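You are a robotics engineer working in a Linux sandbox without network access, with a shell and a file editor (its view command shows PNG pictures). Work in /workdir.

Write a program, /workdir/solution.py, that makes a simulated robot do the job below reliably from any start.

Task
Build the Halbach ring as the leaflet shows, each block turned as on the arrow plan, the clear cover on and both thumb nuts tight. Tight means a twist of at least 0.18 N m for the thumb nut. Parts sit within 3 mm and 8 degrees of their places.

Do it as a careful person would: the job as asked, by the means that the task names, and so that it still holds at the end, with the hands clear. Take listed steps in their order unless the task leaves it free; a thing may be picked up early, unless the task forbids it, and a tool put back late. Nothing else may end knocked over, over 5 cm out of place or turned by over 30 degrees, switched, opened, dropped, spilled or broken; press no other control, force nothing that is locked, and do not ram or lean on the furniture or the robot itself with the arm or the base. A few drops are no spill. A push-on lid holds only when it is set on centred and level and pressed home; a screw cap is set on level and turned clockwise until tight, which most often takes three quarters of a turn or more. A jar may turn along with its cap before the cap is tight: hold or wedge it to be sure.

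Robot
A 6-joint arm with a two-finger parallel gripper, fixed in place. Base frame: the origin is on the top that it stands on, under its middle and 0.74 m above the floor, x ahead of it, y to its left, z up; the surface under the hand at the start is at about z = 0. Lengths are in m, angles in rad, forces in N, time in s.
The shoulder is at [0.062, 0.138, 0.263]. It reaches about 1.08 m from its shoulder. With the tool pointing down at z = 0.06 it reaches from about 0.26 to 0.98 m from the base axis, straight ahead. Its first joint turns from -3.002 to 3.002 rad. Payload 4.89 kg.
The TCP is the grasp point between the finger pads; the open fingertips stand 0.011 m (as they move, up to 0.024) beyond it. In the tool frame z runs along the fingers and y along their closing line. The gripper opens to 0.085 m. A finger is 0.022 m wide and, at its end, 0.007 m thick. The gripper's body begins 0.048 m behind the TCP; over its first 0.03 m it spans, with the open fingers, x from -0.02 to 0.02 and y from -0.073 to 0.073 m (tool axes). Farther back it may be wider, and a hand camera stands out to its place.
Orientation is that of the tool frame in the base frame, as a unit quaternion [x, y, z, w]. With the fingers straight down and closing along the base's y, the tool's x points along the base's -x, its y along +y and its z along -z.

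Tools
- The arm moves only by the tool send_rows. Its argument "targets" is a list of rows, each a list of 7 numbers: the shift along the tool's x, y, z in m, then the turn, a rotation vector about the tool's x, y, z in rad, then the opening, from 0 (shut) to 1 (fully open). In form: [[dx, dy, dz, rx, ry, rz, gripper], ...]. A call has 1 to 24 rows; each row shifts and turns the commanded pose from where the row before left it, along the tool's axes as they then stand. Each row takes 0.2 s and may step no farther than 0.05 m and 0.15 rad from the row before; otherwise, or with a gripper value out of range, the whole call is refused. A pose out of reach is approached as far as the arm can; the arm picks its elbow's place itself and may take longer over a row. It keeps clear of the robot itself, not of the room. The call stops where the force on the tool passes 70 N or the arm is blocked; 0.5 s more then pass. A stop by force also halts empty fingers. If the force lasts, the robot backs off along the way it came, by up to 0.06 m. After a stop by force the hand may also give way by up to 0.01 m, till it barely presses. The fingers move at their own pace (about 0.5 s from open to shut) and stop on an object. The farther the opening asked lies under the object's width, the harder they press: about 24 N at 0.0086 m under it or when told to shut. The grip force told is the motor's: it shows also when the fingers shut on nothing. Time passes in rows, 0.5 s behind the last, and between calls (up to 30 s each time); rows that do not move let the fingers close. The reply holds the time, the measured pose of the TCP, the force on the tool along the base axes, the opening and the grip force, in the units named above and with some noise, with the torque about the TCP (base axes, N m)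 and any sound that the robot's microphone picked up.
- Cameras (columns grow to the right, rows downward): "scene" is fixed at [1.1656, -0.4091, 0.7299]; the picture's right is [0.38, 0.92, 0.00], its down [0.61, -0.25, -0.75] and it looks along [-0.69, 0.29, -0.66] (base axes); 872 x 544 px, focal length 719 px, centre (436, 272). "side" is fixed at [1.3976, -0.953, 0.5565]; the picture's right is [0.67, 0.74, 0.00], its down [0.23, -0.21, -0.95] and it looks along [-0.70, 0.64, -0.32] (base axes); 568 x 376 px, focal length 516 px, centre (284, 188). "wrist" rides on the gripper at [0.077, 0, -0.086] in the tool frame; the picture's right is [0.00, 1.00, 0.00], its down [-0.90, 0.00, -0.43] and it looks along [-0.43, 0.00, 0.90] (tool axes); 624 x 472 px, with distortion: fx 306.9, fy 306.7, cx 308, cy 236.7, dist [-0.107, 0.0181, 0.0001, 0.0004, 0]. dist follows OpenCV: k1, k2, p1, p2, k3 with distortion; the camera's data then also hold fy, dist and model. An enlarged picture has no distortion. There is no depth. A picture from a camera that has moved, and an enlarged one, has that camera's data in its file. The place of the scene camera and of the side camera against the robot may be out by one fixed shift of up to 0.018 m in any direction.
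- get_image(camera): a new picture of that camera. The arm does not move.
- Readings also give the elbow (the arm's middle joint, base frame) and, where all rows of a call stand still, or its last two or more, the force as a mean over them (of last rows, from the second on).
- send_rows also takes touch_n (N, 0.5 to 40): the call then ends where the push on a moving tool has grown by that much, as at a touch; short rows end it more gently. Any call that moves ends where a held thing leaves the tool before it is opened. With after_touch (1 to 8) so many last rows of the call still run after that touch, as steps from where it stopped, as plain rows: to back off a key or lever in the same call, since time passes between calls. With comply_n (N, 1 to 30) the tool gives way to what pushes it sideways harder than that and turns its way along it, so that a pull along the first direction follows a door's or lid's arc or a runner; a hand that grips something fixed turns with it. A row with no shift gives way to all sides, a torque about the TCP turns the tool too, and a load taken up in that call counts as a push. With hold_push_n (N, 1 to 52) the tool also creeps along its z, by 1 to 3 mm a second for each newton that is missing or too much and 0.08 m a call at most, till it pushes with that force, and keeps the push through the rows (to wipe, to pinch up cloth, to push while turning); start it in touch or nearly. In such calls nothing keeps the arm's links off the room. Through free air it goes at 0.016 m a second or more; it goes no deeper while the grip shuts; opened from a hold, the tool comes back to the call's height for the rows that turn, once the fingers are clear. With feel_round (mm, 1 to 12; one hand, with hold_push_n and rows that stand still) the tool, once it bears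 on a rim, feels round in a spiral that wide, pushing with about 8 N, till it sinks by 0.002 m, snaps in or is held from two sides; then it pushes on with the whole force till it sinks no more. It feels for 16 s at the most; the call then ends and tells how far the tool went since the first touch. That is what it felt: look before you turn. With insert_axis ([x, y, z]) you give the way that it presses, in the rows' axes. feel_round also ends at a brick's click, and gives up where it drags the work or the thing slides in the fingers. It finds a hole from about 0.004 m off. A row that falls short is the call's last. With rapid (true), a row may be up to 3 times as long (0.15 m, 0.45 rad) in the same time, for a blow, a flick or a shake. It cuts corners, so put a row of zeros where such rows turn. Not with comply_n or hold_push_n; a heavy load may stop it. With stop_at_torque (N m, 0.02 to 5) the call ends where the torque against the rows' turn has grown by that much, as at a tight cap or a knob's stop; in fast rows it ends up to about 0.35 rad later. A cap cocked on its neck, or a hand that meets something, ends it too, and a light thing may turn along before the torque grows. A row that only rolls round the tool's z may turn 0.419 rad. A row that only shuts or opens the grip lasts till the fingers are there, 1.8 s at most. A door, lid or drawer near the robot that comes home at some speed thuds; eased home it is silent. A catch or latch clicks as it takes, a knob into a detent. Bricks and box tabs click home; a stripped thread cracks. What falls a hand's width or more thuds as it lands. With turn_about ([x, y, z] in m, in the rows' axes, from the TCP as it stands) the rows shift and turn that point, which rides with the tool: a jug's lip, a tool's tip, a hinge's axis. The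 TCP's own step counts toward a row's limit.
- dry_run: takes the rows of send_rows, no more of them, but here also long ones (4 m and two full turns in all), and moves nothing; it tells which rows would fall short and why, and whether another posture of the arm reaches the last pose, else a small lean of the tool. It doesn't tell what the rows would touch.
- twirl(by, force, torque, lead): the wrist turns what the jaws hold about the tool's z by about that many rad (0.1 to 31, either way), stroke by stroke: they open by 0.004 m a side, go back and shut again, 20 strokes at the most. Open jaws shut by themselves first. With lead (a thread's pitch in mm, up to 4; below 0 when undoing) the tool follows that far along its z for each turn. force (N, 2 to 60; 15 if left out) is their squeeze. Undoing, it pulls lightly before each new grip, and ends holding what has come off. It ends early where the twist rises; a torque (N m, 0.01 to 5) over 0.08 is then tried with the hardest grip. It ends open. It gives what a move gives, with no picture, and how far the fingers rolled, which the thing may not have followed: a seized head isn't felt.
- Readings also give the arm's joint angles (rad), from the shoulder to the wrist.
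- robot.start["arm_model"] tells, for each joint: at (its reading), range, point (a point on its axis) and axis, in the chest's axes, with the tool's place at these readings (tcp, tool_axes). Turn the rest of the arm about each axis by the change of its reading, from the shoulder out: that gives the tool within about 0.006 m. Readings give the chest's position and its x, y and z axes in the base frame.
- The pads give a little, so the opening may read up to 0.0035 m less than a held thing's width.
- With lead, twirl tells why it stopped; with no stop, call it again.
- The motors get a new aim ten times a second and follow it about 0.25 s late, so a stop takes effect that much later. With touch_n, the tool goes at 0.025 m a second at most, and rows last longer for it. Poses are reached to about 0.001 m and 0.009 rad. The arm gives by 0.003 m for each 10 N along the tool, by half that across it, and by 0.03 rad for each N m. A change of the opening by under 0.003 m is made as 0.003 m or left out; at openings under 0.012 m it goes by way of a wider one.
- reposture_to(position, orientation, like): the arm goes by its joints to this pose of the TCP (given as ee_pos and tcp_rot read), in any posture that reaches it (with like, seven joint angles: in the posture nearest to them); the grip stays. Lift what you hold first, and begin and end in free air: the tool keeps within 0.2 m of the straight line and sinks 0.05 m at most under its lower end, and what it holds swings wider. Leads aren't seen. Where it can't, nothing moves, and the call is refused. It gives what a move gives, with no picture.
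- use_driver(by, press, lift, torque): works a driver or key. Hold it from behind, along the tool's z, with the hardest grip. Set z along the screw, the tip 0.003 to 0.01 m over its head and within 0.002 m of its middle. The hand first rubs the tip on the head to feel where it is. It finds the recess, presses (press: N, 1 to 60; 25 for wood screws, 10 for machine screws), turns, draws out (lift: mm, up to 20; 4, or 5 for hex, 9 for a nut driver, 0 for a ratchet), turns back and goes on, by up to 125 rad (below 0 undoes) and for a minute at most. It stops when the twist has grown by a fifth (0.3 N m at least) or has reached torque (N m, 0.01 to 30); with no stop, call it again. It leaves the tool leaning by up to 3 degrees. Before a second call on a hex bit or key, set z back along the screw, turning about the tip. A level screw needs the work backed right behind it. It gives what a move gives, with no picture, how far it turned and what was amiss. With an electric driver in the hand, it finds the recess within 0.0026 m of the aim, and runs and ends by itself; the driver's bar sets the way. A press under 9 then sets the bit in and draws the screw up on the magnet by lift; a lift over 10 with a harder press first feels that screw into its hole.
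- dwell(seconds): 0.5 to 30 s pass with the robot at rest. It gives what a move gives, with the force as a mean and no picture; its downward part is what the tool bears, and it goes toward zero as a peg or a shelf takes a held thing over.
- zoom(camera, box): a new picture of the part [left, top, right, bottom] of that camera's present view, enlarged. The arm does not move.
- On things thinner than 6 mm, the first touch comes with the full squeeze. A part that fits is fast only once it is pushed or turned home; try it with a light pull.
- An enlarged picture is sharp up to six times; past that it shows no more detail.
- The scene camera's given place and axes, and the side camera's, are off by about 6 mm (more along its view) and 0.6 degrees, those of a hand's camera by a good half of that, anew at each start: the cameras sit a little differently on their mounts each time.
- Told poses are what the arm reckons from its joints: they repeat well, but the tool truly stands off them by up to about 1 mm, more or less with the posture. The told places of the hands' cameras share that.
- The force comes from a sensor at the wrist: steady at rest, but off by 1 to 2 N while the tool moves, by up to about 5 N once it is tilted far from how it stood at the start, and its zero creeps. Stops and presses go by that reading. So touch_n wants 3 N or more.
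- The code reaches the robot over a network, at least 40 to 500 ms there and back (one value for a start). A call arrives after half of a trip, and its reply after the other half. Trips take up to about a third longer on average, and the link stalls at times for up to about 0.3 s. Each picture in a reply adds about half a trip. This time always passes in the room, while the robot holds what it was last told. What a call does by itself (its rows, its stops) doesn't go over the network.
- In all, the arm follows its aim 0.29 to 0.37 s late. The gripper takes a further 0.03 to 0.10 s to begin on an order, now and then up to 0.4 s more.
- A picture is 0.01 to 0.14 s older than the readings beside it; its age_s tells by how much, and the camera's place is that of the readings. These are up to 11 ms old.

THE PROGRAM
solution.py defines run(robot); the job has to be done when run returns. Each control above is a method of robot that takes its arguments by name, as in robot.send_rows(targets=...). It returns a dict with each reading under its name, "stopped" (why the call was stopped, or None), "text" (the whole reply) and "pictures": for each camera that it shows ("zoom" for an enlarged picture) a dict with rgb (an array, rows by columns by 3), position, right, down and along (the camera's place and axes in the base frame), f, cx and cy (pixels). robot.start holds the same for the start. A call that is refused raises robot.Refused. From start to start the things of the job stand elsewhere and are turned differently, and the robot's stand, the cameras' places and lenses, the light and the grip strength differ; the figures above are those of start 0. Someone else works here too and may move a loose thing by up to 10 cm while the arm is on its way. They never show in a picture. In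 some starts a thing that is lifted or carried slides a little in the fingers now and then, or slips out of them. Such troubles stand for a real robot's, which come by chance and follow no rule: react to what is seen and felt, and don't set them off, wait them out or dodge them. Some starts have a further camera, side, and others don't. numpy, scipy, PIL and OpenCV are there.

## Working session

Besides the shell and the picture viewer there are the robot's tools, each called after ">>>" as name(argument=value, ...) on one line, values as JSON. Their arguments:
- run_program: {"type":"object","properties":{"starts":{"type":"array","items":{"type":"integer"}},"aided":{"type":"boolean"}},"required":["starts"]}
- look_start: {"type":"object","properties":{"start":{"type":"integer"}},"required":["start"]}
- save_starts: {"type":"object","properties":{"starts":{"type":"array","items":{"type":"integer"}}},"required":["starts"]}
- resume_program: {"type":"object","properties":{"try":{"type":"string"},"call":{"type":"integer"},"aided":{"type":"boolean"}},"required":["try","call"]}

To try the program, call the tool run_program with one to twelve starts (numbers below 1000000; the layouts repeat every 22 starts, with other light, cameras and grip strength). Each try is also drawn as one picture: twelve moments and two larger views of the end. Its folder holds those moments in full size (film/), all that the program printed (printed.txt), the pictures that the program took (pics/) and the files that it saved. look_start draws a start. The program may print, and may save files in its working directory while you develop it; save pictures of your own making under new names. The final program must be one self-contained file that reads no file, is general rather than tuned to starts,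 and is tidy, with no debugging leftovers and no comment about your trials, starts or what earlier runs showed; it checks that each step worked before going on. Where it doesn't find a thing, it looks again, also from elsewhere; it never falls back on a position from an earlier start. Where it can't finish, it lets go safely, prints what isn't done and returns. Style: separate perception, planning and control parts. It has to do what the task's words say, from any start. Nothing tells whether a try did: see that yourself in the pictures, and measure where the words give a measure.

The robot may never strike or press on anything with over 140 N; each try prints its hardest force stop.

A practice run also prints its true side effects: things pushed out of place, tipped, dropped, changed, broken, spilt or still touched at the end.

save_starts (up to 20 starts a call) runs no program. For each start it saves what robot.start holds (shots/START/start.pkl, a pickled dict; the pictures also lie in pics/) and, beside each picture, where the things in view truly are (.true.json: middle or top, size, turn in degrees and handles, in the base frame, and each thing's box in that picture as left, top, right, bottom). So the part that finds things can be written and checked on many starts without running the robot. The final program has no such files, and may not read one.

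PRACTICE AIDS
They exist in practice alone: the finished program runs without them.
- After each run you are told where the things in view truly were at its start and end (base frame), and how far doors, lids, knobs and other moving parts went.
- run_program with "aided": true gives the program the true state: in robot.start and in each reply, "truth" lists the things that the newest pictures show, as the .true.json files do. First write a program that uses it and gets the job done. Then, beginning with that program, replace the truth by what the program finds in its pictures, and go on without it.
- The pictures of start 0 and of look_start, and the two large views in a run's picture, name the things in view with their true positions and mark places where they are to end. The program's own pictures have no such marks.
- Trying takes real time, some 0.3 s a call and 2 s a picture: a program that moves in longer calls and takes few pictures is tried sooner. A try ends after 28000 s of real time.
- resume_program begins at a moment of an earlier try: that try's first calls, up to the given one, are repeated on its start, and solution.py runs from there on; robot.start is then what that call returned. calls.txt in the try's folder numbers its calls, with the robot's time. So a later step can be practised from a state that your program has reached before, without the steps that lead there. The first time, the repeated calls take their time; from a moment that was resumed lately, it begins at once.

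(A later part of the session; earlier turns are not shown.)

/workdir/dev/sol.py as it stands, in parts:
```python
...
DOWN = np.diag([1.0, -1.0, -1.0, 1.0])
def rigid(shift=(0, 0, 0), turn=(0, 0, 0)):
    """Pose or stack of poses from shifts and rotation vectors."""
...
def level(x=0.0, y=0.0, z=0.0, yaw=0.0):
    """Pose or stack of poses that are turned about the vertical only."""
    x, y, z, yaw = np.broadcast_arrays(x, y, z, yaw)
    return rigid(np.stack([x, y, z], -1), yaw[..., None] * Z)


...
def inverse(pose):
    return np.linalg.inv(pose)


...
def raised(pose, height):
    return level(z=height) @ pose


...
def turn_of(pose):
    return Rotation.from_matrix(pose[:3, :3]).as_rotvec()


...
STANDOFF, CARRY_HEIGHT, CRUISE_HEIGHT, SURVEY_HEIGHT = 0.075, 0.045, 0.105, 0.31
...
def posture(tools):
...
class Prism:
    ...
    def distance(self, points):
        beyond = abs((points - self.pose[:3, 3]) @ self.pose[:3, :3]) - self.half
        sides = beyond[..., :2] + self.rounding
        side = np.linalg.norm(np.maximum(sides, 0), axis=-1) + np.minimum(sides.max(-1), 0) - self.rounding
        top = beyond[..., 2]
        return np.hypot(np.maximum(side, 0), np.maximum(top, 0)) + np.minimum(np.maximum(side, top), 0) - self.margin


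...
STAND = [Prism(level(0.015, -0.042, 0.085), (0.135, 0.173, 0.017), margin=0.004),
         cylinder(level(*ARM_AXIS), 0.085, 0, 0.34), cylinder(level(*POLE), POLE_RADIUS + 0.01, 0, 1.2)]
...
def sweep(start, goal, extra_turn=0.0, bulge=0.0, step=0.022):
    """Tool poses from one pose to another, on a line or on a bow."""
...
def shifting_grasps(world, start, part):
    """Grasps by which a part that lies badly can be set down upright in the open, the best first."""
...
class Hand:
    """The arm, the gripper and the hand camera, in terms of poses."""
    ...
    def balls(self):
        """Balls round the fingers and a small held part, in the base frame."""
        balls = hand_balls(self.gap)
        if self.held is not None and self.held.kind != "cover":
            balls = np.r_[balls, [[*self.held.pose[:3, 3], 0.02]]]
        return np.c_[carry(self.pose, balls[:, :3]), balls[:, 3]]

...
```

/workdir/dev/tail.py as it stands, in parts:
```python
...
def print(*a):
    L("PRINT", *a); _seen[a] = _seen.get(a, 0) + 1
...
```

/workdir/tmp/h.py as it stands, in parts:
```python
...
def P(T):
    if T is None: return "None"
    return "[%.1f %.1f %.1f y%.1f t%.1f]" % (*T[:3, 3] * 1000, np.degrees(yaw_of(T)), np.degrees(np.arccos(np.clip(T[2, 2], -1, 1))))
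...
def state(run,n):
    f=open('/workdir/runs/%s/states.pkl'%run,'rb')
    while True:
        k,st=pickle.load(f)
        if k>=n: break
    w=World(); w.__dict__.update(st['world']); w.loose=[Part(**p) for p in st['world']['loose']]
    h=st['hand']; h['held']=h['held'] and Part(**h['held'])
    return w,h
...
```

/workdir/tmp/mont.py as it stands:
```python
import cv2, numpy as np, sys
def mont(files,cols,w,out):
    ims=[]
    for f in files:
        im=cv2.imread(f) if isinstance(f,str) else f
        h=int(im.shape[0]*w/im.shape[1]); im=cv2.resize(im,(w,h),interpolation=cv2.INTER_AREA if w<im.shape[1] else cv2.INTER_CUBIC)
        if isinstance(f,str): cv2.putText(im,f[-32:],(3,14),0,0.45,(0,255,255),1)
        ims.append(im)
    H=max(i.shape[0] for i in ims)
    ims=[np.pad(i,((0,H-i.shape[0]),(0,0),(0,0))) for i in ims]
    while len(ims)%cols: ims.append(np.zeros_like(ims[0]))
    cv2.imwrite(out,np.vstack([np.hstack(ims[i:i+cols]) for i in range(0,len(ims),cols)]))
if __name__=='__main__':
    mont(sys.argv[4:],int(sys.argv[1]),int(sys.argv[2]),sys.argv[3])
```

```bash
cd /workdir; sed -n 400,780p src/d_control.py
```

```text
                view = View(view.picture, self.world.base @ inverse(seen) @ view.camera, grey_gains(view, seen))
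            self.note_parts(view)
            if self.world.has_lead(kind):
                return

    # ---- Taking and setting down ----

    def choose_part(self, kind):
        """The next part to take: one that lies on the base, else the nearest that is easy to take."""
        world, start = self.world, self.hand.aim
        if not world.has_lead(kind):
            self.search_parts(kind)
        parts = [part for part in world.loose if part.kind == kind]
        if not parts:
            raise Trouble(f"no loose {kind} was found")
        return min(parts, key=lambda part: (world.doubt(part) // 2, not world.on_base(part), part.range > 0.7,
                                            not direct_grasps(world, start, part), across(part.pose, start)))

    def choose_grasp(self, part):
        """The best grasp on a part that the arm can get to, and the way there."""
        world, hand = self.world, self.hand
        for planner in (direct_grasps, shifting_grasps):
            for grasp in planner(world, hand.aim, part)[:20]:
                poses = self.route_to(grasp.hover, grasp.gap, [grasp.tool])
                if poses is not None:
                    return grasp, poses
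        return None, None

    def inspect(self, part):
        """Looks at a part from where the hand is; returns it as measured now, or None if it is gone."""
        world = self.world
        view = self.hand.look()
        world.loose.remove(part)
        self.note_parts(view, part.pose)
        near = [other for other in world.loose if other.kind == part.kind and across(other.pose, part.pose) < 0.03]
        rough = min(near, key=lambda other: across(other.pose, part.pose), default=part)
        if part.kind != "cover":
            view = self.hand.look(around(rough.pose, 0.035))
        measured, share = measure_loose(view, rough, part.pose, world)
        if not near and share < 0.65:
            world.failures += [part.pose] * 2
            return None
        world.loose = [other for other in world.loose if other is not rough and not other.kind == part.kind == "cover"]
        world.loose.append(measured)
        return measured

    def take(self, kind):
        """Ends holding a part in a grasp that suits a seat; a part that lies badly is first set down anew."""
        hand, world = self.hand, self.world
        part = None
        for _ in range(16):
            measured = part is not None
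            part = part or self.choose_part(kind)
            grasp, poses = self.choose_grasp(part)
            if grasp is None:
                if measured or not self.look_at(part.pose[:3, 3], 0.17):
                    world.failures += [part.pose] * 2
                    raise Trouble(f"there is no way to grasp the {kind} at {np.round(part.pose[:2, 3], 2)}")
                part = self.inspect(part)
                continue
            distance, angle = apart(hand.aim, grasp.hover)
            hand.opening = grasp.gap
            if not measured or distance > 0.025 or angle > 0.5:
                hand.move(poses)
                part = self.inspect(part)
                continue
            self.close_on(part, grasp)
            if grasp.rest is None:
                return
            part = self.set_down([(grasp.rest, grasp.turns_left)])
        raise Trouble(f"no {kind} could be taken")

    def close_on(self, part, grasp):
        hand, world = self.hand, self.world
        world.failures.append(part.pose)
        hand.move([grasp.hover, grasp.tool @ level(z=-0.028)])
        if hand.creep(grasp.tool) and apart(hand.pose, grasp.tool)[0] > 0.003:
            raise Trouble(f"the fingers touched something before they were round the {part.kind}")
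        if not hand.squeeze(grasp.width):
            raise Trouble(f"the fingers closed to {hand.gap:.3f} m, which is not the {part.kind}'s width")
        world.loose.remove(part)
        world.cover_lifted |= part.kind == "cover"
        hand.held, hand.held_width = Part(part.kind, inverse(grasp.tool) @ part.pose), grasp.width
        if world.on_base(part):
            self.lift_off_base()
        world.failures.pop()

    def lift_off_base(self):
        """Draws the held part slowly up off the base, and leaves it there if it holds fast."""
        hand, world = self.hand, self.world
        if not hand.creep(raised(hand.aim, 0.018), touch=6.0):
            return
        place = hand.pose @ hand.held.pose
        part = self.let_go()
        studs = [index for index in world.missing("nut") if across(world.seat("nut", index), place) < 0.004]
        if part.kind == "nut" and studs:
            world.threaded = studs[0]
        raise Trouble(f"the {part.kind} holds fast on the base")

    def check_hold(self, view=None):
        """Measures where the held part sits in the fingers."""
        hand = self.hand
        if view is None:
            view = hand.look(around(hand.pose @ hand.held.pose, 0.12 if hand.held.kind == "cover" else 0.03))
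        pose, share = measure_held(view, hand.held, view.behind(hand.balls()))
        if share > 0.35:
            hand.held.pose = pose
        return share > 0.35

    def let_go(self):
        """Opens the fingers and draws them off the part."""
        hand = self.hand
        part, hand.held = hand.held, None
        hand.set_gap(max(hand.gap, hand.held_width) + RELEASE_PLAY)
        self.back_off()
        return part

    def set_down(self, rests):
        """Puts the held part on a free place of the table in one of some attitudes, and looks at it there."""
        hand, world = self.hand, self.world
        gap = hand.held_width + RELEASE_PLAY
        for goal in itertools.islice(plan_set_downs(world, hand.aim, hand.held, rests, gap), 16):
            poses = self.route_to(raised(goal, CARRY_HEIGHT), beyond=[goal, goal @ level(z=-STANDOFF)])
            if poses is not None:
                break
        else:
            raise Trouble(f"there is no free place for the {hand.held.kind}")
        place = goal @ hand.held.pose
        hand.move(poses)
        self.check_hold()
        corrected = place @ inverse(hand.held.pose)
        if world.clearance(raised(corrected, 0.002), gap) > 0 and hand.reaches([corrected]):
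            goal = corrected
        hand.move([raised(goal, 0.012)])
        hand.creep(raised(goal, -0.008), touch=3.0)
        part = Part(self.let_go().kind, place, 0.2)
        world.loose.append(part)
        return self.inspect(part)

    # ---- Fitting ----

    def bring_over_seat(self):
        """Carries the held part over a seat and measures both; returns the seat's index and pose."""
        hand, world = self.hand, self.world
        kind = hand.held.kind
        for _ in range(3):
            choice = choose_seat(world, hand.aim, hand.held)
            if choice is None:
                raise Trouble(f"no seat can be reached with the {kind} as it is held")
            index, seat = choice
            on_base = inverse(world.base) @ seat
            self.travel(raised(seat, HANDLING[kind].hover) @ inverse(hand.held.pose))
            view = hand.look()
            if not self.track_base(view):
                self.locate_base()
                continue
            if not self.check_hold(view if kind == "cover" else None):
                raise Trouble(f"the {kind} could not be made out in the fingers")
            seat = world.base @ on_base
            goal = seat @ inverse(hand.held.pose)
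            if tilt_of(goal) > HANDLING[kind].lean or world.clearance(raised(goal, 0.004), hand.held_width) < 0:
                raise Trouble(f"the {kind} has slid too far in the fingers")
            return index, seat
        raise Trouble("the base does not show from over the seat")

    def lower_onto(self, seat):
        """Lowers the held part towards a seat until it touches; returns the tool's pose with the part home."""
        hand = self.hand
        entry = HANDLING[hand.held.kind].entry + 0.004
        goal = seat @ inverse(hand.held.pose)
        hand.move([raised(goal, max(hand.aim[2, 3] - goal[2, 3], entry))])
        hand.move_exactly(raised(goal, entry))
        hand.creep(raised(goal, -0.002))
        return goal

    def press_home(self, goal):
        """Feels for the way in if the held part has come to rest too high; returns whether it is home."""
        hand = self.hand
        if hand.pose[2, 3] - goal[2, 3] > HOME_TOLERANCE:
            hand.feel(radius=3, push=8)
        return hand.pose[2, 3] - goal[2, 3] < HOME_TOLERANCE

    def place(self, kind):
        """Takes a part and brings it into a seat, still holding it; returns the seat's index."""
        self.take(kind)
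        for attempt in range(3):
            index, seat = self.bring_over_seat()
            goal = self.lower_onto(seat)
            if self.start_thread(feel_first=attempt == 2) if kind == "nut" else self.press_home(goal):
                return index
            self.hand.move([raised(self.hand.aim, HANDLING[kind].hover)])
        raise Trouble(f"the {kind} did not go into its seat")

    def fit(self, kind):
        """Builds one more part in, and checks it."""
        if kind != "nut":
            index = self.place(kind)
        else:
            if self.world.threaded is None:
                self.world.threaded = self.place(kind)
            else:
                self.return_to_nut(self.world.threaded)
            index = self.world.threaded
            self.tighten(index)
        self.let_go()
        self.world.done.add((kind, index))
        self.check_seated(kind, index)
        self.world.threaded = None

    def is_seated(self, view, kind, index):
        seat = self.world.seat(kind, index)
        pose, shows = measure_seated(view, kind, seat, self.world.base, view.behind(self.hand.balls()))
        distance, angle = apart(seat, pose)
        return shows and distance < 0.0025 and angle < np.radians(6)

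    def check_seated(self, kind, index):
        """Looks whether a part is in its seat, from where the hand is and if need be from elsewhere."""
        hand, world = self.hand, self.world
        seat = world.seat(kind, index)
        if kind != "cover" and self.is_seated(hand.look(around(seat, 0.03)), kind, index):
            return
        for height in (0.17, 0.22):
            view = self.locate_base()
            seat = world.seat(kind, index)
            if kind != "cover" and self.look_at(seat[:3, 3], height):
                view = hand.look(around(seat, 0.03))
            if self.is_seated(view, kind, index):
                return
        world.done.remove((kind, index))
        raise Trouble(f"the {kind} is not seen in its seat")

    def check_blocks(self):
        """Looks over all pockets once more, and opens again those whose block is not as planned."""
        self.locate_base()
        view = self.hand.look(circle(self.world.base[:2, 3], RING_RADIUS, POST_TOP))
        for index in range(PART_COUNTS["block"]):
            if not self.is_seated(view, "block", index):
                self.check_seated("block", index)

    # ---- Thumb nuts ----

    def start_thread(self, feel_first):
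        """Turns the held nut onto its stud; returns whether it then resists a light pull."""
        hand, world = self.hand, self.world
        if feel_first:
            hand.feel(radius=3, push=8)
        stud = level(*(hand.pose @ hand.held.pose)[:2, 3])
        tools = stud @ level(yaw=-np.arange(1, 41) * 0.14) @ inverse(stud) @ hand.aim
        free = (world.clearance(raised(tools, 0.002), hand.held_width) > 0) & (posture(tools).roll > posture(hand.aim).roll)
        count = np.argmin(np.r_[free, False])
        hand.send(hand.rows(tools[:count]), hold_push_n=4, stop_at_torque=0.12)
        return hand.creep(raised(hand.aim, 0.005), touch=4.0)

    def return_to_nut(self, index):
        """Brings the open fingers back round a nut that is on its stud."""
        hand, world = self.hand, self.world
        self.locate_base()
        way = HANDLING["nut"]
        tool = plan_strokes(world, raised(world.seat("nut", index), 0.002), 0.0)[0]
        if tool is None:
            raise Trouble("there is no room to turn the nut")
        self.travel(raised(tool, 0.03), way.width + way.play)
        if hand.creep(tool):
            raise Trouble("the fingers touched something before they were round the nut")

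    def grip_anew(self, nut):
        """Opens, winds the wrist back and grips the nut again; returns how far it can then be turned."""
        hand = self.hand
        width = HANDLING["nut"].width
        start, span = plan_strokes(self.world, nut, posture(hand.aim).roll)
        if span < 0.5:
            raise Trouble("there is no room to turn the nut")
        hand.set_gap(width + RELEASE_PLAY)
        hand.roll(posture(start).roll - posture(hand.aim).roll, FAST_ROLL)
        hand.move([start])
        if not hand.squeeze(width):
            self.world.threaded = None
            raise Trouble("the nut is not on its stud")
        return span

    def tighten(self, index):
        """Runs the nut down stroke by stroke, feels that it bears the twist asked for, and pulls it up."""
        hand = self.hand
        hand.held = None
        seat = self.world.seat("nut", index)
        turned = 0.0

        def nut():
            return raised(seat, max(NUT_TRAVEL - THREAD_PITCH * turned / (2 * np.pi), 0))

        for _ in range(40):
            span = self.grip_anew(nut())
            start = posture(hand.aim).roll
            resists = hand.roll(span, FAST_ROLL, stop_at_torque=0.12)
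            turned += posture(hand.aim).roll - start
            if resists:
                span = self.grip_anew(nut())
                if hand.roll(min(span / 2, 1.4), SLOW_ROLL, stop_at_torque=TIGHT_TORQUE + 0.015):
                    hand.roll(min(span / 2, 2.0), 2 * SLOW_ROLL)
                    return
            if THREAD_PITCH * turned / (2 * np.pi) > 2 * NUT_TRAVEL:
                break
        self.world.threaded = None
        raise Trouble("the nut does not come tight")

    # ---- The whole job ----

    def free_hand(self):
        """Puts down what the hand holds, if need be right below it, or else draws the fingers out."""
        hand = self.hand
        if hand.held is None:
            if hand.aim[2, 3] < CRUISE_HEIGHT:
                hand.set_gap(max(hand.opening, hand.gap + RELEASE_PLAY))
                self.back_off()
            return
        try:
            self.set_down(rest_poses(hand.held.kind))
        except Trouble:
            if hand.held is not None:
                hand.creep(raised(hand.aim, -hand.aim[2, 3]), touch=3.0)
                self.let_go()

    def recover(self):
        """Frees the hand and looks at what a setback has left, where it happened and on the base."""
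        spot = self.hand.aim[:3, 3] * (1, 1, 0)
        self.free_hand()
        views = [self.hand.look()] if self.look_at(spot, 0.24, FULL_GAP) else []
        if not views or not self.track_base(views[0]):
            views.append(self.locate_base())
        for view in views:
            self.note_parts(view)

    def build(self):
        world = self.world
        for kind in PART_COUNTS:
            setbacks = 0
            while world.missing(kind):
                try:
                    if setbacks:
                        self.recover()
                    self.fit(kind)
                    if kind == "block" and not world.missing(kind):
                        self.check_blocks()
                    setbacks = 0
                except Trouble as trouble:
                    print(f"Setback: {trouble}.")
                    setbacks += 1
                    if setbacks > 12:
                        raise
            world.loose = [part for part in world.loose if part.kind != kind]

    def withdraw(self):
        """Leaves the hand empty, open and well above the work."""
        hand = self.hand
        try:
            self.free_hand()
            self.travel(raised(hand.aim, max(0.25 - hand.aim[2, 3], 0)), FULL_GAP)
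        except (Trouble, self.robot.Refused) as trouble:
            print(f"The hand could not be withdrawn: {trouble}.")

    def report(self):
        missing = [f"{len(self.world.missing(kind))} {kind}(s)" for kind in PART_COUNTS if self.world.missing(kind)]
        print(f"Not done: {', '.join(missing)} still to be fitted." if missing else "The ring is built and both nuts are tight.")


def run(robot):
    job = Job(robot)
    try:
        job.survey()
        job.build()
    except (Trouble, robot.Refused) as trouble:
        print(f"Giving up: {trouble}.")
    job.withdraw()
    job.report()
```

```bash
cd /workdir; cat dev/tail.py dev/x_drop.py tmp/h.py tmp/ed.py dev/build.sh dev/lg.sh; ls runs | tail -20; dev/lg.sh 023_start14 186 260 220
```

```text
# ---- development tail ----
import time as _time, pickle as _pickle, os as _os, traceback as _tb, builtins as _bi
np.set_printoptions(suppress=True, precision=2, linewidth=200)
_log = open("log.txt", "w", buffering=1)
_S = dict(n=0, pic=0, t=0, job=None)
def L(*a): _bi.print("%3d %5.0f %4.0f" % (_S["n"], _S["t"], _time.process_time()), *a, file=_log)
_seen = {}
def print(*a):
    L("PRINT", *a); _seen[a] = _seen.get(a, 0) + 1
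def P(T):
    if T is None: return "None"
    return "[%.1f %.1f %.1f y%.1f t%.1f]" % (*T[:3, 3] * 1000, np.degrees(yaw_of(T)), np.degrees(np.arccos(np.clip(T[2, 2], -1, 1))))
def _f(x):
    if isinstance(x, np.ndarray): return P(x) if x.shape == (4, 4) else (str(x) if x.size < 9 else "arr%s" % (x.shape,))
    if isinstance(x, Part): return x.kind + P(x.pose)
    if isinstance(x, Grasp): return "grasp" + P(x.tool) + ("" if x.rest is None else "SHIFT" + P(x.rest))
    if isinstance(x, (tuple, list)): return "(" + " ".join(map(_f, x[:9])) + ")" if not (len(x) and isinstance(x[0], np.ndarray) and len(x) > 3) else "n%d" % len(x)
    if isinstance(x, (float, np.floating)): return "%.4g" % x
    if isinstance(x, (View, Job, Bench, Hand)) or callable(x): return ""
    return str(x)
def _wrap(owner, name, args=True, enter=False):
    get = (lambda: owner[name]) if isinstance(owner, dict) else (lambda: getattr(owner, name))
    fn = get()
    def w(*a, **k):
        if enter: L(">", name, *map(_f, a))
        r = fn(*a, **k)
        if not enter or r is not None: L(" ", name, *(map(_f, a) if args and not enter else ()), "->", _f(r))
        return r
    owner.__setitem__(name, w) if isinstance(owner, dict) else setattr(owner, name, w)
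for _n in "calibrate find_plan find_leaflet find_base read_plan".split(): _wrap(globals(), _n, False)
for _n in "measure_loose measure_held measure_seated".split(): _wrap(globals(), _n)
for _n in "choose_grasp track_base sight_base is_seated".split(): _wrap(Job, _n)
for _n in "fit return_to_nut set_down recover locate_base search_parts search_base lower_onto press_home lift_off_base start_thread tighten check_blocks".split(): _wrap(Job, _n, enter=True)
_fe = fit_edges
def fit_edges(view, edges, pose, *a, **k):
    r = _fe(view, edges, pose, *a, **k)
    if len(edges) > 150 and any(edges is e for e in EDGES.values()) is False: L("    base fit", P(r[0]), "%.2f" % r[1])
    return r
_np = Job.note_parts
def _note(self, view, *a, **k):
    _np(self, view, *a, **k); L("  map", " ".join("%s(%.0f,%.0f%s)" % (p.kind[0], *p.pose[:2, 3] * 1000, "" if p.pose[2, 2] > .95 and p.pose[2, 3] < .02 else ",z%.0f,t%.0f" % (p.pose[2, 3] * 1000, np.degrees(np.arccos(np.clip(p.pose[2, 2], -1, 1))))) for p in self.world.loose))
Job.note_parts = _note
_look = Hand.look
def _lk(self, points=None):
    v = _look(self, points); _S["pic"] += 1
    _pickle.dump(dict(picture={k: x for k, x in v.picture.items()}, camera=v.camera, gains=self.gains, tool=v.tool, gap=self.gap, held=None if self.held is None else (self.held.kind, self.held.pose), base=_S["job"].world.base, done=set(_S["job"].world.done)), open("view%03d.pkl" % _S["n"], "wb"))
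    return v
Hand.look = _lk
def _state(job):
    w, h = job.world, job.hand
    return dict(world={**w.__dict__, "loose": [p.__dict__ for p in w.loose]}, hand={**{k: v for k, v in h.__dict__.items() if k not in ("robot", "reading", "lens")}, "held": h.held and h.held.__dict__, "lens": {**h.lens, "rgb": np.zeros((472, 624, 0))}})
class _Robot:
    def __init__(s, r): s.r = r; s.start = r.start; s.Refused = r.Refused
    def __getattr__(s, name):
        def call(**k):
            if _S["job"] is not None: _pickle.dump((_S["n"], _state(_S["job"])), _states); _states.flush()
            r = getattr(s.r, name)(**k); _S["n"] += 1; _S["t"] = r.get("t", _S["t"])
            if "ee_pos" in r:
                o = {a: b for a, b in k.items() if a not in ("targets", "insert_axis")}
                L("      ", name, len(k.get("targets", [])), o or "", np.array(r["ee_pos"]) * 1000, "q7 %.2f" % r["joint angles"][6], "F", r["ft_force"], "Tz", r["ft_torque"][2], "gap", r["finger_gap"], r["grasp_force"], (r["stopped"] or "")[:90], *[l[:150] for l in r["text"].split("\n") if "out of reach" in l or "heard" in l or "sound" in l or "microph" in l], r.get("sound", "") or r.get("sounds", ""))
            elif name == "dry_run":
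                if "fall short" in r["text"]: L("       dry", r["text"][:150].replace("\n", " "))
            else: L("      ", name)
            return r
        return call
_states = open("states.pkl", "wb")
_init = Job.__init__
def _ji(self, robot): _init(self, robot); _S["job"] = self
Job.__init__ = _ji
def restore(robot, folder, n):
    f = open("/workdir/runs/%s/states.pkl" % folder, "rb")
    while True:
        k, st = _pickle.load(f)
        if k == n: break
    job = Job.__new__(Job); job.robot = robot; job.world = World(); job.hand = Hand.__new__(Hand)
    job.world.__dict__.update(st["world"]); job.world.loose = [Part(**p) for p in st["world"]["loose"]]
    job.hand.__dict__.update(st["hand"]); job.hand.held = st["hand"]["held"] and Part(**st["hand"]["held"]); job.hand.robot = robot; job.hand.reading = robot.start
    _S["job"] = job; _S["n"] = n
    return job
_run = run
def _judge(robot):
    th = {}
    for c in robot.start["pictures"]:
        t = robot.get_image(camera=c).get("truth")
        if t is None: return
        for x in (t["things"] if isinstance(t, dict) else t): th[x["name"], tuple(x["centre"])] = x
    by = lambda n: [x for x in th.values() if x["name"] == n]
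    if not by("ring base"): return _bi.print("JUDGE no base")
    b = by("ring base")[0]; base = level(*b["centre"][:2], 0, np.radians(b["yaw"])) @ level(0, .01)
    def off(x, p): return np.linalg.norm(carry(base, np.array([p]))[0] - x["centre"])
    e = []
    for x in by("arrow block"):
        k = np.argmin([off(x, (*p, .03)) for p in POCKETS])
        e.append((off(x, (*POCKETS[k], .03)) * 1000, abs(np.degrees(wrapped(np.radians(x["yaw"] + 90 - b["yaw"]) - 2 * POCKET_ANGLES[k] + np.pi / 2)))))
    e = np.array(e).reshape(-1, 2)
    _bi.print("JUDGE blocks ok %d/%d worst %s cover %s nuts %s" % (((e[:, 0] < 3) & (e[:, 1] < 8)).sum(), len(e), e.max(0, initial=0).round(1), [float(round(off(x, (0, 0, .06)) * 1000, 1)) for x in by("clear cover")],
              [(float(round(min(off(x, (*p, .059)) for p in POSTS) * 1000, 1)), x["centre"][2]) for x in by("thumb nut")]))
def run(robot):
    try:
        (globals().get("experiment") or _run)(_Robot(robot))
        _bi.print(" | ".join("%dx %s" % (n, a[0].replace("Setback: ", "")) for a, n in _seen.items())); _judge(robot)
    except SystemExit: L("exit")
    except Exception: L(_tb.format_exc()); raise

_P = dict(block=0.3, cover=0.55, nut=0.55)
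class _Dropper:
    def __init__(s, r):
        s.r = r; s.start = r.start; s.Refused = r.Refused; s.count = {}
        s.rng = np.random.default_rng(int(np.asarray(r.start["pictures"]["wrist"]["rgb"], np.int64).sum()) + _SEED)
    def __getattr__(s, name): return getattr(s.r, name)
    def send_rows(s, **k):
        job = _S["job"]; h = job.hand.held; t = k["targets"]
        if _S["n"] > 900: raise s.Refused("too many calls")
        if h is not None and len(k) == 1 and len(t) >= 5:
            key = (h.kind, len(job.world.done))
            if s.rng.random() < _P[h.kind] * (1, .3, 0)[s.count.get(key, 0)]:
                s.count[key] = s.count.get(key, 0) + 1
                n = int(s.rng.integers(max(3, len(t) // 2) if s.rng.random() < .5 else 3, len(t) + 1))
                rows = [list(r) for r in t[:n + 2]]
                rows += [[0.] * 6 + [t[0][6]]] * (n + 2 - len(rows))
                rows = [r[:6] + [r[6] + (0.2 if i >= n - 1 else 0)] for i, r in enumerate(rows)][:24]
                s.r.send_rows(targets=rows)
                r = dict(s.r.send_rows(targets=[[0.] * 6 + [t[0][6]]]))
                r["stopped"] = "the held thing left the tool (induced)"
                L("INDUCED", h.kind, n, len(t), np.array(r["ee_pos"]) * 1000, "rel base", carry(inverse(job.world.base), np.array([r["ee_pos"]]))[0] * 1000)
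                if "truth" in s.start:
                    tr = s.r.get_image(camera="scene").get("truth"); tr = tr["things"] if isinstance(tr, dict) else tr
                    for x in tr:
                        if h.kind in x["name"] and np.linalg.norm(np.array(x["centre"][:2]) - r["ee_pos"][:2]) < .13: L("   TRUE", {a: b for a, b in x.items() if a not in ("box", "name")})
                return r
        return s.r.send_rows(**k)
_SEED = 1
def experiment(robot): _run(_Dropper(robot))
import sys,pickle,glob,time; sys.path[:0]=['/workdir/dev','/workdir/tmp']
from sol import *
from mont import mont
np.set_printoptions(suppress=True, precision=3, linewidth=200)
def P(T):
    if T is None: return "None"
    return "[%.1f %.1f %.1f y%.1f t%.1f]" % (*T[:3, 3] * 1000, np.degrees(yaw_of(T)), np.degrees(np.arccos(np.clip(T[2, 2], -1, 1))))
def load(run,n):
    d=pickle.load(open('/workdir/runs/%s/view%03d.pkl'%(run,n),'rb')); v=View(d['picture'],d['camera'],d['gains'],d['tool']); v.d=d; return v
def state(run,n):
    f=open('/workdir/runs/%s/states.pkl'%run,'rb')
    while True:
        k,st=pickle.load(f)
        if k>=n: break
    w=World(); w.__dict__.update(st['world']); w.loose=[Part(**p) for p in st['world']['loose']]
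    h=st['hand']; h['held']=h['held'] and Part(**h['held'])
    return w,h
def bgr(v): return np.ascontiguousarray(np.clip(v.rgb,0,255).astype(np.uint8)[...,::-1])
def dots(im,v,pts,c=(0,255,0),k=1):
    for p in v.project(pts):
        if np.all(abs(p)<1e4): cv2.circle(im,(int((p[0]+.5)*k*16-8),int((p[1]+.5)*k*16-8)),16,c,-1,cv2.LINE_AA,4)
    return im
def overlay(v,kind,pose,k=1,c=(0,255,0),im=None):
    if im is None: im=cv2.resize(bgr(v),None,fx=k,fy=k,interpolation=cv2.INTER_CUBIC)
    rows=turned_rows(EDGES[kind],pose); used=(unit(v.eye-rows[:,0])*rows[:,2]).sum(1)>.05
    return dots(im,v,rows[used,0],c,k)
A='/workdir/src/a_head.py'; B='/workdir/src/b_see.py'; C='/workdir/src/c_plan.py'; D='/workdir/src/d_control.py'; T='/workdir/dev/tail.py'
def sub(path, old, new, count=1):
    s=open(path).read(); assert old in s, (path, old); open(path,'w').write(s.replace(old,new,count))
def between(path, a, b, new):
    s=open(path).read(); i=s.index(a); j=s.index(b,i+1) if b else len(s); open(path,'w').write(s[:i]+new+s[j:])
#!/bin/bash
# usage: build.sh [dev|final] [experiment file]
cd /workdir; cat src/*.py > dev/sol.py
if [ "$1" = dev ]; then cat src/*.py dev/tail.py $2 > solution.py; fi
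if [ "$1" = final ]; then cat src/*.py > solution.py; fi
#!/bin/bash
# lg.sh run from to [width]
awk -v a=$2 -v b=$3 '$1>=a && $1<=b' /workdir/runs/$1/log.txt | sed 's/; the commanded pose.*//; s/  */ /g' | cut -c1-${4:-230}
021_start0
021_start1
021_start3
021_start5
021_start6
021_start7
022_start0
022_start11
022_start3
022_start5
022_start6
022_start9
023_start10
023_start13
023_start14
023_start15
023_start16
023_start2
023_start4
023_start8
186 245 26 send_rows 8 {'touch_n': 4.0} [ 910.2 -161.2 43.4] q7 2.52 F [-0.1, 0.0, 0.6] Tz 0.01 gap 0.034 0.1 
187 246 26 send_rows 1 [ 910.3 -161.1 43.5] q7 2.52 F [-0.4, -0.2, 0.3] Tz 0.01 gap 0.02 27.0 
189 249 26 send_rows 8 [ 731.3 -219.2 99.9] q7 2.48 F [-0.2, 0.0, -0.4] Tz 0.0 gap 0.026 0.1 
190 251 26 send_rows 1 [ 731.5 -219.2 100. ] q7 2.48 F [-0.6, -0.1, 0.0] Tz -0.01 gap 0.008 0.1 
190 251 26 INDUCED block 6 13 [ 731.5 -219.2 100. ] rel base [239.16 98.78 100. ]
191 251 26 get_image
191 251 26 PRINT Setback: the block slipped out of the fingers.
191 251 26 > recover 
192 252 26 send_rows 1 [ 731.5 -219.1 99.9] q7 2.48 F [-0.7, 0.2, -0.4] Tz -0.01 gap 0.0172 0.2 
194 254 26 send_rows 2 [ 731.4 -219.2 174.9] q7 2.48 F [-0.2, -0.5, -0.1] Tz -0.04 gap 0.0172 0.2 
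196 255 26 send_rows 2 [ 761.9 -219.2 240. ] q7 2.66 F [-0.3, -0.1, -0.6] Tz -0.04 gap 0.0848 0.0 
197 255 26 zoom
197 255 26 base fit [497.4 -327.2 -0.0 y1.7 t0.0] 0.87
197 255 26 track_base -> True
197 255 28 map n(65,-302) b(312,-374,z10,t90) n(445,-117) c(223,-232) b(875,-176) b(338,-371)
197 255 28 > fit block
198 255 28 choose_grasp block[874.8 -175.7 16.0 y13.6 t0.0] -> (grasp[874.8 -175.7 43.3 y13.6 t180.0] n4)
199 260 28 send_rows 4 [ 875.4 -175.4 118.7] q7 2.53 F [-1.0, -0.5, -0.1] Tz -0.01 gap 0.034 0.1 
200 260 28 zoom
200 260 28 map n(65,-302) b(312,-374,z10,t90) n(445,-117) c(223,-232) b(338,-371) b(875,-177)
201 260 28 zoom
201 260 28 measure_loose block[875.2 -177.2 16.0 y13.6 t0.0] [874.8 -175.7 16.0 y13.6 t0.0] -> (block[875.7 -176.7 16.0 y13.1 t0.0] 1)
202 260 28 choose_grasp block[875.7 -176.7 16.0 y13.1 t0.0] -> (grasp[875.7 -176.7 43.3 y13.1 t180.0] ([875.7 -176.7 118.3 y13.1 t180.0]))
203 262 28 send_rows 2 [ 876.5 -177. 72.6] q7 2.54 F [-0.7, -0.3, -0.3] Tz -0.02 gap 0.034 0.0 
204 265 28 send_rows 8 {'touch_n': 4.0} [ 876.4 -176.7 44.2] q7 2.54 F [-0.5, -0.3, 0.2] Tz 0.0 gap 0.034 0.1 
205 266 28 send_rows 1 [ 876.5 -176.8 44.3] q7 2.54 F [0.1, -0.5, 0.8] Tz 0.01 gap 0.02 26.9 
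207 270 28 send_rows 12 [ 535.1 -286.2 111.7] q7 2.32 F [-0.2, -0.4, -0.9] Tz -0.01 gap 0.02 26.3 
208 270 28 zoom
208 270 28 base fit [496.0 -325.3 -0.0 y1.8 t0.0] 0.72
208 270 28 track_base -> True
209 270 28 zoom
209 270 28 measure_held block[0.0 0.0 27.3 y0.0 t180.0] -> ([-1.9 0.1 29.5 y-0.2 t178.4] 0.7976)
209 270 28 > lower_onto [534.3 -284.5 30.0 y1.8 t0.0]
210 272 29 send_rows 1 [ 535.4 -284.7 112.3] q7 2.32 F [-0.1, 0.0, 0.1] Tz -0.01 gap 0.02 27.2 
211 273 29 send_rows 1 [ 535. -284. 78.1] q7 2.32 F [-0.6, 0.0, -0.2] Tz 0.0 gap 0.02 26.7 
212 275 29 send_rows 6 {'touch_n': 4.0} [ 534.9 -284.3 72.8] q7 2.32 F [-0.8, -0.1, -0.6] Tz -0.01 gap 0.02 26.8 stopped in row 4: the force on the tool changed by as much as was asked; the commanded pos 
212 275 29 lower_onto -> [535.4 -284.3 59.5 y1.6 t178.4]
212 275 29 > press_home [535.4 -284.3 59.5 y1.6 t178.4]
213 281 29 send_rows 5 {'hold_push_n': 8, 'feel_round': 3} [ 533.8 -284. 58.6] q7 2.33 F [0.0, 0.3, 0.9] Tz 0.02 gap 0.02 26.8 stopped in row 5: it sank and bears again, or is held from two sides
213 281 29 press_home -> True
214 283 29 send_rows 1 [ 533.8 -284. 58.5] q7 2.33 F [-0.5, -0.2, 0.1] Tz 0.0 gap 0.0288 0.1 
216 284 29 send_rows 2 [ 529.9 -283.7 133.3] q7 2.33 F [-0.5, -0.5, -0.5] Tz -0.02 gap 0.0288 0.1 
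217 284 29 zoom
217 284 29 measure_seated block [534.3 -284.5 30.0 y1.8 t0.0] [496.0 -325.3 0.0 y1.8 t0.0] -> ([534.7 -284.1 30.1 y1.8 t0.2] True)
217 284 29 is_seated block 1 -> True
217 284 29 > fit block
218 284 29 choose_grasp block[338.4 -370.9 16.0 y-1.4 t0.0] -> (grasp[338.4 -370.9 43.3 y-1.4 t180.0] n5)
219 287 29 send_rows 5 [ 337.5 -370.2 118.1] q7 1.95 F [0.0, 0.2, -0.1] Tz -0.01 gap 0.034 0.1 
220 287 29 zoom
220 287 29 map n(65,-302) n(445,-117) c(223,-232) b(313,-375,z10,t90)
221 287 29 zoom
221 287 30 measure_loose block[313.4 -375.2 10.0 y-2.9 t90.0] [338.4 -370.9 16.0 y-1.4 t0.0] -> (block[313.2 -375.0 10.1 y-3.4 t90.0] 0.8036)
222 287 31 dry would fall short: row 15 (row 15: the arm would meet the robot's body; short by 0.026 m and 0.0 rad; no clear posture reaches the last pose from here;
223 287 31 dry would fall short: row 19 (row 19: the arm would meet the robot's body; short by 0.026 m and 0.0 rad; no clear posture reaches the last pose from here;
224 287 31 dry would fall short: row 18 (row 18: the arm would meet the robot's body; short by 0.026 m and 0.0 rad; no clear posture reaches the last pose from here;
225 287 31 dry would fall short: row 19 (row 19: the arm would meet the robot's body; short by 0.026 m and 0.0 rad; no clear posture reaches the last pose from here;
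226 287 31 dry would fall short: row 15 (row 15: the arm would meet the robot's body; short by 0.026 m and 0.0 rad; no clear posture reaches the last pose from here;
227 287 31 dry would fall short: row 21 (row 21: the arm would meet the robot's body; short by 0.027 m and 0.0 rad; no clear posture reaches the last pose from here;
228 287 31 dry would fall short: row 18, 19 (row 18: the arm would meet the robot's body; short by 0.008 m and 0.0 rad; no clear posture reaches the last pose from h
229 287 31 dry would fall short: row 15 (row 15: the arm would meet the robot's body; short by 0.075 m and 0.035 rad; no clear posture reaches the last pose from her
230 287 31 dry would fall short: row 20, 21 (row 20: the arm would meet the robot's body; short by 0.009 m and 0.0 rad; no clear posture reaches the last pose from h
231 287 31 choose_grasp block[313.2 -375.0 10.1 y-3.4 t90.0] -> (grasp[313.2 -375.0 29.2 y-3.4 t180.0]SHIFT[0.0 0.0 10.0 y0.0 t90.0] ([313.2 -375.0 105.0 y-3.4 t180.0]))
232 294 31 send_rows 1 [ 313.2 -374.4 105.4] q7 1.93 F [-0.3, -0.6, -0.2] Tz 0.0 gap 0.044 0.0 
233 294 31 zoom
233 294 32 map n(65,-302) n(445,-117) c(223,-232) b(314,-375,z10,t90)
234 294 32 zoom
234 294 32 measure_loose block[313.9 -374.9 10.0 y-4.3 t90.0] [313.2 -375.0 10.1 y-3.4 t90.0] -> (block[313.5 -374.6 10.1 y-3.4 t90.0] 0.8571)
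235 294 33 dry would fall short: row 16 (row 16: the arm would meet the robot's body; short by 0.027 m and 0.0 rad; no clear posture reaches the last pose from here;
236 294 33 dry would fall short: row 20 (row 20: the arm would meet the robot's body; short by 0.026 m and 0.0 rad; no clear posture reaches the last pose from here;
237 294 33 dry would fall short: row 19 (row 19: the arm would meet the robot's body; short by 0.027 m and 0.0 rad; no clear posture reaches the last pose from here;
238 294 33 dry would fall short: row 19 (row 19: the arm would meet the robot's body; short by 0.026 m and 0.0 rad; no clear posture reaches the last pose from here;
239 294 33 dry would fall short: row 15 (row 15: the arm would meet the robot's body; short by 0.026 m and 0.0 rad; no clear posture reaches the last pose from here;
240 294 33 dry would fall short: row 21 (row 21: the arm would meet the robot's body; short by 0.027 m and 0.0 rad; no clear posture reaches the last pose from here;
241 294 33 dry would fall short: row 18, 19 (row 18: the arm would meet the robot's body; short by 0.008 m and 0.0 rad; no clear posture reaches the last pose from h
242 294 33 dry would fall short: row 15 (row 15: the arm would meet the robot's body; short by 0.075 m and 0.035 rad; no clear posture reaches the last pose from her
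243 294 33 dry would fall short: row 20, 21 (row 20: the arm would meet the robot's body; short by 0.007 m and 0.0 rad; no clear posture reaches the last pose from h
244 294 33 choose_grasp block[313.5 -374.6 10.1 y-3.4 t90.0] -> (grasp[313.5 -374.6 29.2 y-3.4 t180.0]SHIFT[0.0 0.0 10.0 y0.0 t90.0] ([313.5 -374.6 104.2 y-3.4 t180.0]))
245 300 33 send_rows 2 [ 313.5 -374.5 57.3] q7 1.93 F [-0.7, -0.2, 0.1] Tz 0.01 gap 0.044 0.0 
246 303 33 send_rows 8 {'touch_n': 4.0} [ 313.3 -374.7 29.2] q7 1.93 F [-0.2, 0.2, 0.3] Tz 0.0 gap 0.044 0.1 
247 304 33 send_rows 1 [ 313.3 -374.4 29.2] q7 1.93 F [-0.1, -0.3, -0.2] Tz 0.01 gap 0.0316 28.5 
247 304 33 > set_down (([0.0 0.0 10.0 y0.0 t90.0] 1))
249 307 34 send_rows 4 [ 313.6 -399.7 75. ] q7 1.85 F [-0.6, 0.3, -0.9] Tz 0.0 gap 0.0316 28.0 
250 307 34 zoom
250 307 35 measure_held block[0.0 0.0 19.2 y0.0 t90.0] -> ([-1.9 -0.2 22.5 y-0.5 t89.9] 0.6964)
252 309 35 send_rows 1 [ 315.4 -399.5 44.1] q7 1.87 F [-0.4, -0.4, 0.2] Tz 0.02 gap 0.0316 28.6 
253 311 35 send_rows 5 {'touch_n': 3.0} [ 315.9 -400.2 29.5] q7 1.87 F [-0.2, -0.5, 1.2] Tz 0.0 gap 0.0316 27.9 stopped in row 5: the force on the tool changed by as much as was asked; the commanded pos 
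254 313 35 send_rows 1 [ 315.9 -400.1 29.4] q7 1.87 F [-0.1, -0.2, 0.1] Tz 0.0 gap 0.0413 0.1 
256 314 35 send_rows 2 [ 317.1 -399.8 104. ] q7 1.88 F [0.1, -0.1, 0.2] Tz -0.02 gap 0.0416 0.0 
257 314 35 zoom
257 314 35 map n(65,-302) n(445,-117) c(223,-232) b(316,-400,z10,t90)
258 314 35 zoom
258 314 36 measure_loose block[316.3 -400.1 10.0 y-0.0 t90.0] [313.4 -399.6 10.0 y0.0 t90.0] -> (block[315.7 -400.2 10.1 y-0.1 t90.0] 0.8571)
258 314 36 set_down -> block[315.7 -400.2 10.1 y-0.1 t90.0]
259 314 37 dry would fall short: row 16 (row 16: the arm would meet the robot's body; short by 0.034 m and 0.0 rad; no clear posture reaches the last pose from here;
260 314 37 dry would fall short: row 12 (row 12: the arm would meet the robot's body; short by 0.034 m and 0.0 rad; no clear posture reaches the last pose from here;
```

```bash
cd /workdir; dev/build.sh; cat > tmp/q1.py <<'E'
from h import *
w,h=state('023_start14',222)
part=[p for p in w.loose if p.kind=='block'][0]
print(P(part.pose))
for g in shifting_grasps(w,h['aim'],part)[:14]:
    for t in (g.hover,g.tool):
        a=posture(t); print(P(t), g.turns_left, 'ease %.3f roll %.2f'%(a.ease,a.roll), 'wrist',a.balls[0,:3], 'corner',a.balls[2,:3],'fore',a.balls[7,:3],'elbow',a.balls[15,:3])
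E
cd tmp; python q1.py; grep -h "dry" ../runs/023_start14/log.txt | head -3; grep -c dry ../runs/02[0-3]*/log.txt; ls ../dev ../tmp | head -120
```

```text
[313.2 -375.0 10.1 y-3.4 t90.0]
[317.0 -310.3 80.9 y86.6 t138.7] 0 ease 0.048 roll 0.53 wrist [ 0.326 -0.151  0.263] corner [ 0.28  -0.083  0.206] fore [ 0.169 -0.159  0.206] elbow [ 0.214 -0.224  0.59 ]
[314.1 -359.6 24.6 y86.6 t138.7] 0 ease 0.098 roll 0.44 wrist [ 0.323 -0.2    0.206] corner [ 0.285 -0.13   0.147] fore [ 0.167 -0.195  0.147] elbow [ 0.223 -0.295  0.522]
[317.0 -310.3 80.9 y-93.4 t138.7] 0 ease 0.048 roll -2.61 wrist [ 0.326 -0.151  0.263] corner [ 0.28  -0.083  0.206] fore [ 0.169 -0.159  0.206] elbow [ 0.214 -0.224  0.59 ]
[314.1 -359.6 24.6 y-93.4 t138.7] 0 ease 0.098 roll -2.70 wrist [ 0.323 -0.2    0.206] corner [ 0.285 -0.13   0.147] fore [ 0.167 -0.195  0.147] elbow [ 0.223 -0.295  0.522]
[317.7 -298.1 71.1 y-93.4 t128.4] 0 ease 0.060 roll -2.60 wrist [ 0.329 -0.109  0.222] corner [ 0.281 -0.053  0.154] fore [ 0.179 -0.139  0.154] elbow [ 0.284 -0.262  0.511]
[314.2 -356.8 24.5 y-93.4 t128.4] 0 ease 0.114 roll -2.72 wrist [ 0.325 -0.168  0.175] corner [ 0.288 -0.109  0.103] fore [ 0.175 -0.18   0.103] elbow [ 0.262 -0.318  0.46 ]
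[313.2 -375.0 104.2 y-3.4 t180.0] 1 ease 0.094 roll 1.92 wrist [ 0.313 -0.375  0.346] corner [ 0.284 -0.279  0.346] fore [ 0.156 -0.318  0.346] elbow [ 0.093 -0.11   0.672]
[313.2 -375.0 29.2 y-3.4 t180.0] 1 ease 0.107 roll 1.92 wrist [ 0.313 -0.375  0.271] corner [ 0.284 -0.279  0.271] fore [ 0.156 -0.318  0.271] elbow [ 0.117 -0.189  0.639]
[330.5 -376.0 99.6 y-3.4 t169.7] 1 ease 0.112 roll 2.05 wrist [ 0.374 -0.379  0.338] corner [ 0.333 -0.287  0.346] fore [ 0.211 -0.342  0.346] elbow [ 0.118 -0.131  0.663]
[317.1 -375.2 25.9 y-3.4 t169.7] 1 ease 0.130 roll 2.03 wrist [ 0.36  -0.378  0.264] corner [ 0.322 -0.286  0.272] fore [ 0.199 -0.337  0.272] elbow [ 0.14  -0.194  0.632]
[295.8 -373.9 99.6 y-3.4 t169.7] 1 ease 0.080 roll 1.79 wrist [ 0.253 -0.371  0.338] corner [ 0.237 -0.273  0.334] fore [ 0.105 -0.293  0.334] elbow [ 0.076 -0.102  0.675]
[309.2 -374.7 25.9 y-3.4 t169.7] 1 ease 0.087 roll 1.82 wrist [ 0.266 -0.372  0.264] corner [ 0.248 -0.274  0.26 ] fore [ 0.116 -0.299  0.26 ] elbow [ 0.097 -0.197  0.638]
[313.2 -375.0 104.2 y176.6 t180.0] 1 ease 0.094 roll -1.22 wrist [ 0.313 -0.375  0.346] corner [ 0.284 -0.279  0.346] fore [ 0.156 -0.318  0.346] elbow [ 0.093 -0.11   0.672]
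[313.2 -375.0 29.2 y176.6 t180.0] 1 ease 0.107 roll -1.22 wrist [ 0.313 -0.375  0.271] corner [ 0.284 -0.279  0.271] fore [ 0.156 -0.318  0.271] elbow [ 0.117 -0.189  0.639]
[343.3 -376.7 98.0 y-3.4 t159.4] 1 ease 0.135 roll 2.17 wrist [ 0.428 -0.382  0.324] corner [ 0.38  -0.296  0.344] fore [ 0.264 -0.362  0.344] elbow [ 0.144 -0.15   0.652]
[317.0 -375.2 27.8 y-3.4 t159.4] 1 ease 0.151 roll 2.13 wrist [ 0.402 -0.38   0.254] corner [ 0.358 -0.292  0.273] fore [ 0.238 -0.353  0.273] elbow [ 0.16  -0.199  0.625]
[283.0 -373.2 98.0 y-3.4 t159.4] 1 ease 0.065 roll 1.64 wrist [ 0.198 -0.368  0.324] corner [ 0.197 -0.268  0.322] fore [ 0.063 -0.27   0.322] elbow [ 0.061 -0.101  0.676]
[309.4 -374.7 27.8 y-3.4 t159.4] 1 ease 0.069 roll 1.72 wrist [ 0.224 -0.37   0.254] corner [ 0.216 -0.27   0.249] fore [ 0.083 -0.281  0.249] elbow [ 0.077 -0.207  0.634]
[330.5 -376.0 99.6 y176.6 t169.7] 1 ease 0.112 roll -1.09 wrist [ 0.374 -0.379  0.338] corner [ 0.333 -0.287  0.346] fore [ 0.211 -0.342  0.346] elbow [ 0.118 -0.131  0.663]
[317.1 -375.2 25.9 y176.6 t169.7] 1 ease 0.130 roll -1.12 wrist [ 0.36  -0.378  0.264] corner [ 0.322 -0.286  0.272] fore [ 0.199 -0.337  0.272] elbow [ 0.14  -0.194  0.632]
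[295.8 -373.9 99.6 y176.6 t169.7] 1 ease 0.080 roll -1.36 wrist [ 0.253 -0.371  0.338] corner [ 0.237 -0.273  0.334] fore [ 0.105 -0.293  0.334] elbow [ 0.076 -0.102  0.675]
[309.2 -374.7 25.9 y176.6 t169.7] 1 ease 0.087 roll -1.32 wrist [ 0.266 -0.372  0.264] corner [ 0.248 -0.274  0.26 ] fore [ 0.116 -0.299  0.26 ] elbow [ 0.097 -0.197  0.638]
[267.3 -372.3 90.4 y-3.4 t149.1] 1 ease 0.037 roll 1.47 wrist [ 0.143 -0.365  0.298] corner [ 0.157 -0.266  0.303] fore [ 0.025 -0.247  0.303] elbow [ 0.043 -0.115  0.672]
[305.8 -374.5 26.1 y-3.4 t149.1] 1 ease 0.051 roll 1.60 wrist [ 0.182 -0.367  0.234] corner [ 0.185 -0.267  0.232] fore [ 0.051 -0.263  0.232] elbow [ 0.052 -0.227  0.622]
[313.2 -375.0 105.3 y86.6 t180.0] 1 ease 0.094 roll 0.35 wrist [ 0.313 -0.375  0.347] corner [ 0.284 -0.279  0.347] fore [ 0.156 -0.318  0.347] elbow [ 0.093 -0.109  0.673]
[313.2 -375.0 30.3 y86.6 t180.0] 1 ease 0.106 roll 0.35 wrist [ 0.313 -0.375  0.272] corner [ 0.284 -0.279  0.272] fore [ 0.156 -0.318  0.272] elbow [ 0.117 -0.188  0.64 ]
[343.3 -376.7 98.0 y176.6 t159.4] 1 ease 0.135 roll -0.97 wrist [ 0.428 -0.382  0.324] corner [ 0.38  -0.296  0.344] fore [ 0.264 -0.362  0.344] elbow [ 0.144 -0.15   0.652]
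[317.0 -375.2 27.8 y176.6 t159.4] 1 ease 0.151 roll -1.02 wrist [ 0.402 -0.38   0.254] corner [ 0.358 -0.292  0.273] fore [ 0.238 -0.353  0.273] elbow [ 0.16  -0.199  0.625]
222   287   31        dry would fall short: row 15 (row 15: the arm would meet the robot's body; short by 0.026 m and 0.0 rad; no clear posture reaches the last pose from here;
223   287   31        dry would fall short: row 19 (row 19: the arm would meet the robot's body; short by 0.026 m and 0.0 rad; no clear posture reaches the last pose from here;
224   287   31        dry would fall short: row 18 (row 18: the arm would meet the robot's body; short by 0.026 m and 0.0 rad; no clear posture reaches the last pose from here;
../runs/020_start10/log.txt:0
../runs/020_start2/log.txt:3
../runs/020_start4/log.txt:0
../runs/020_start8/log.txt:0
../runs/021_start0/log.txt:0
../runs/021_start1/log.txt:0
../runs/021_start3/log.txt:0
../runs/021_start5/log.txt:0
../runs/021_start6/log.txt:0
../runs/021_start7/log.txt:9
../runs/022_start0/log.txt:0
../runs/022_start11/log.txt:0
../runs/022_start3/log.txt:0
../runs/022_start5/log.txt:6
../runs/022_start6/log.txt:3
../runs/022_start9/log.txt:0
../runs/023_start10/log.txt:0
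../runs/023_start13/log.txt:12
../runs/023_start14/log.txt:267
../runs/023_start15/log.txt:0
../runs/023_start16/log.txt:0
../runs/023_start2/log.txt:240
../runs/023_start4/log.txt:0
../runs/023_start8/log.txt:0
../dev:
__pycache__
build.sh
geo0.py
lg.sh
lib0.py
lib1.py
sol.py
tail.py
truth.py
x_drop.py

../tmp:
a.py
b.py
board30.png
board42.png
c1.py
c2.py
e1.py
e2.py
e3.py
e4.py
e5.py
e6.py
e7.py
e8.py
ed.py
g1.py
g2.py
g3.py
g4.py
g5.py
g6.py
h.py
l.py
log.txt
m1.png
m2.png
mont.py
o.png
q1.py
sim.py
src_018
states.pkl
t1.py
t10.py
t2.py
t3.py
t4.py
t5.py
t6.py
t7.py
t8.py
t9.py
v1.py
v2.py
v3.py
v4.py
v5.py
v6.py
x.pkl
```

```bash
cd /workdir; cat > dev/x_dry.py <<'E'
def experiment(robot):
    import re
    hand = Hand(robot.r); rng = np.random.default_rng(1); out = []
    while len(out) < 330:
        a = rng.uniform(-2.3, 2.3); r = rng.uniform(0.28, 0.6)
        lean = rng.uniform(0, 1.0); d = rng.uniform(0, 2 * np.pi)
        goal = rigid((0.06 + r * np.cos(a), r * np.sin(a), 0.025), lean * np.array([np.cos(d), np.sin(d), 0])) @ DOWN
        goal = goal @ level(yaw=rng.uniform(-2.5, 2.5) - posture(goal).roll)
        if posture(goal).ease < 0 or posture(goal @ level(z=-STANDOFF)).ease < 0: continue
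        if min(STAND[0].distance(posture(goal).balls[:16, :3])) > 0.16 and posture(goal).ease > 0.06 and rng.random() < 0.9: continue
        out1 = level(0.06 + 0.6 * np.cos(a), 0.6 * np.sin(a), 0.25) @ DOWN
        out1 = out1 @ level(yaw=posture(goal).roll - posture(out1).roll)
        arc = [level(0.06) @ level(yaw=s * a) @ level(0.6, 0, 0.25) @ DOWN for s in np.linspace(0, 1, 6)]
        arc = [t @ level(yaw=posture(goal).roll * s - posture(t).roll) for t, s in zip(arc, np.linspace(0, 1, 6))]
        hover = goal @ level(z=-STANDOFF)
        mid = sweep(arc[-1], raised(hover, 0.08), step=0.06)
        if posture(mid).ease.min() < 0 or abs(np.diff(posture(np.array([arc[-1], *mid, hover, goal])).roll)).max() > 1: continue
        poses = np.array([*arc, *mid[-12:], raised(hover, 0.04), hover, goal @ level(z=-0.05), goal @ level(z=-0.025), goal])
        steps = inverse(np.array([hand.aim, *poses[:-1]])) @ poses
        rows = [[*map(float, step[:3, 3]), *map(float, turn_of(step)), 0.4] for step in steps]
        try: text = robot.r.dry_run(targets=rows)["text"]
        except robot.Refused as e: continue
        out.append((poses, text))
    _pickle.dump(out, open("dry.pkl", "wb"))
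E
dev/build.sh dev dev/x_dry.py
```

```text
(no output)
```

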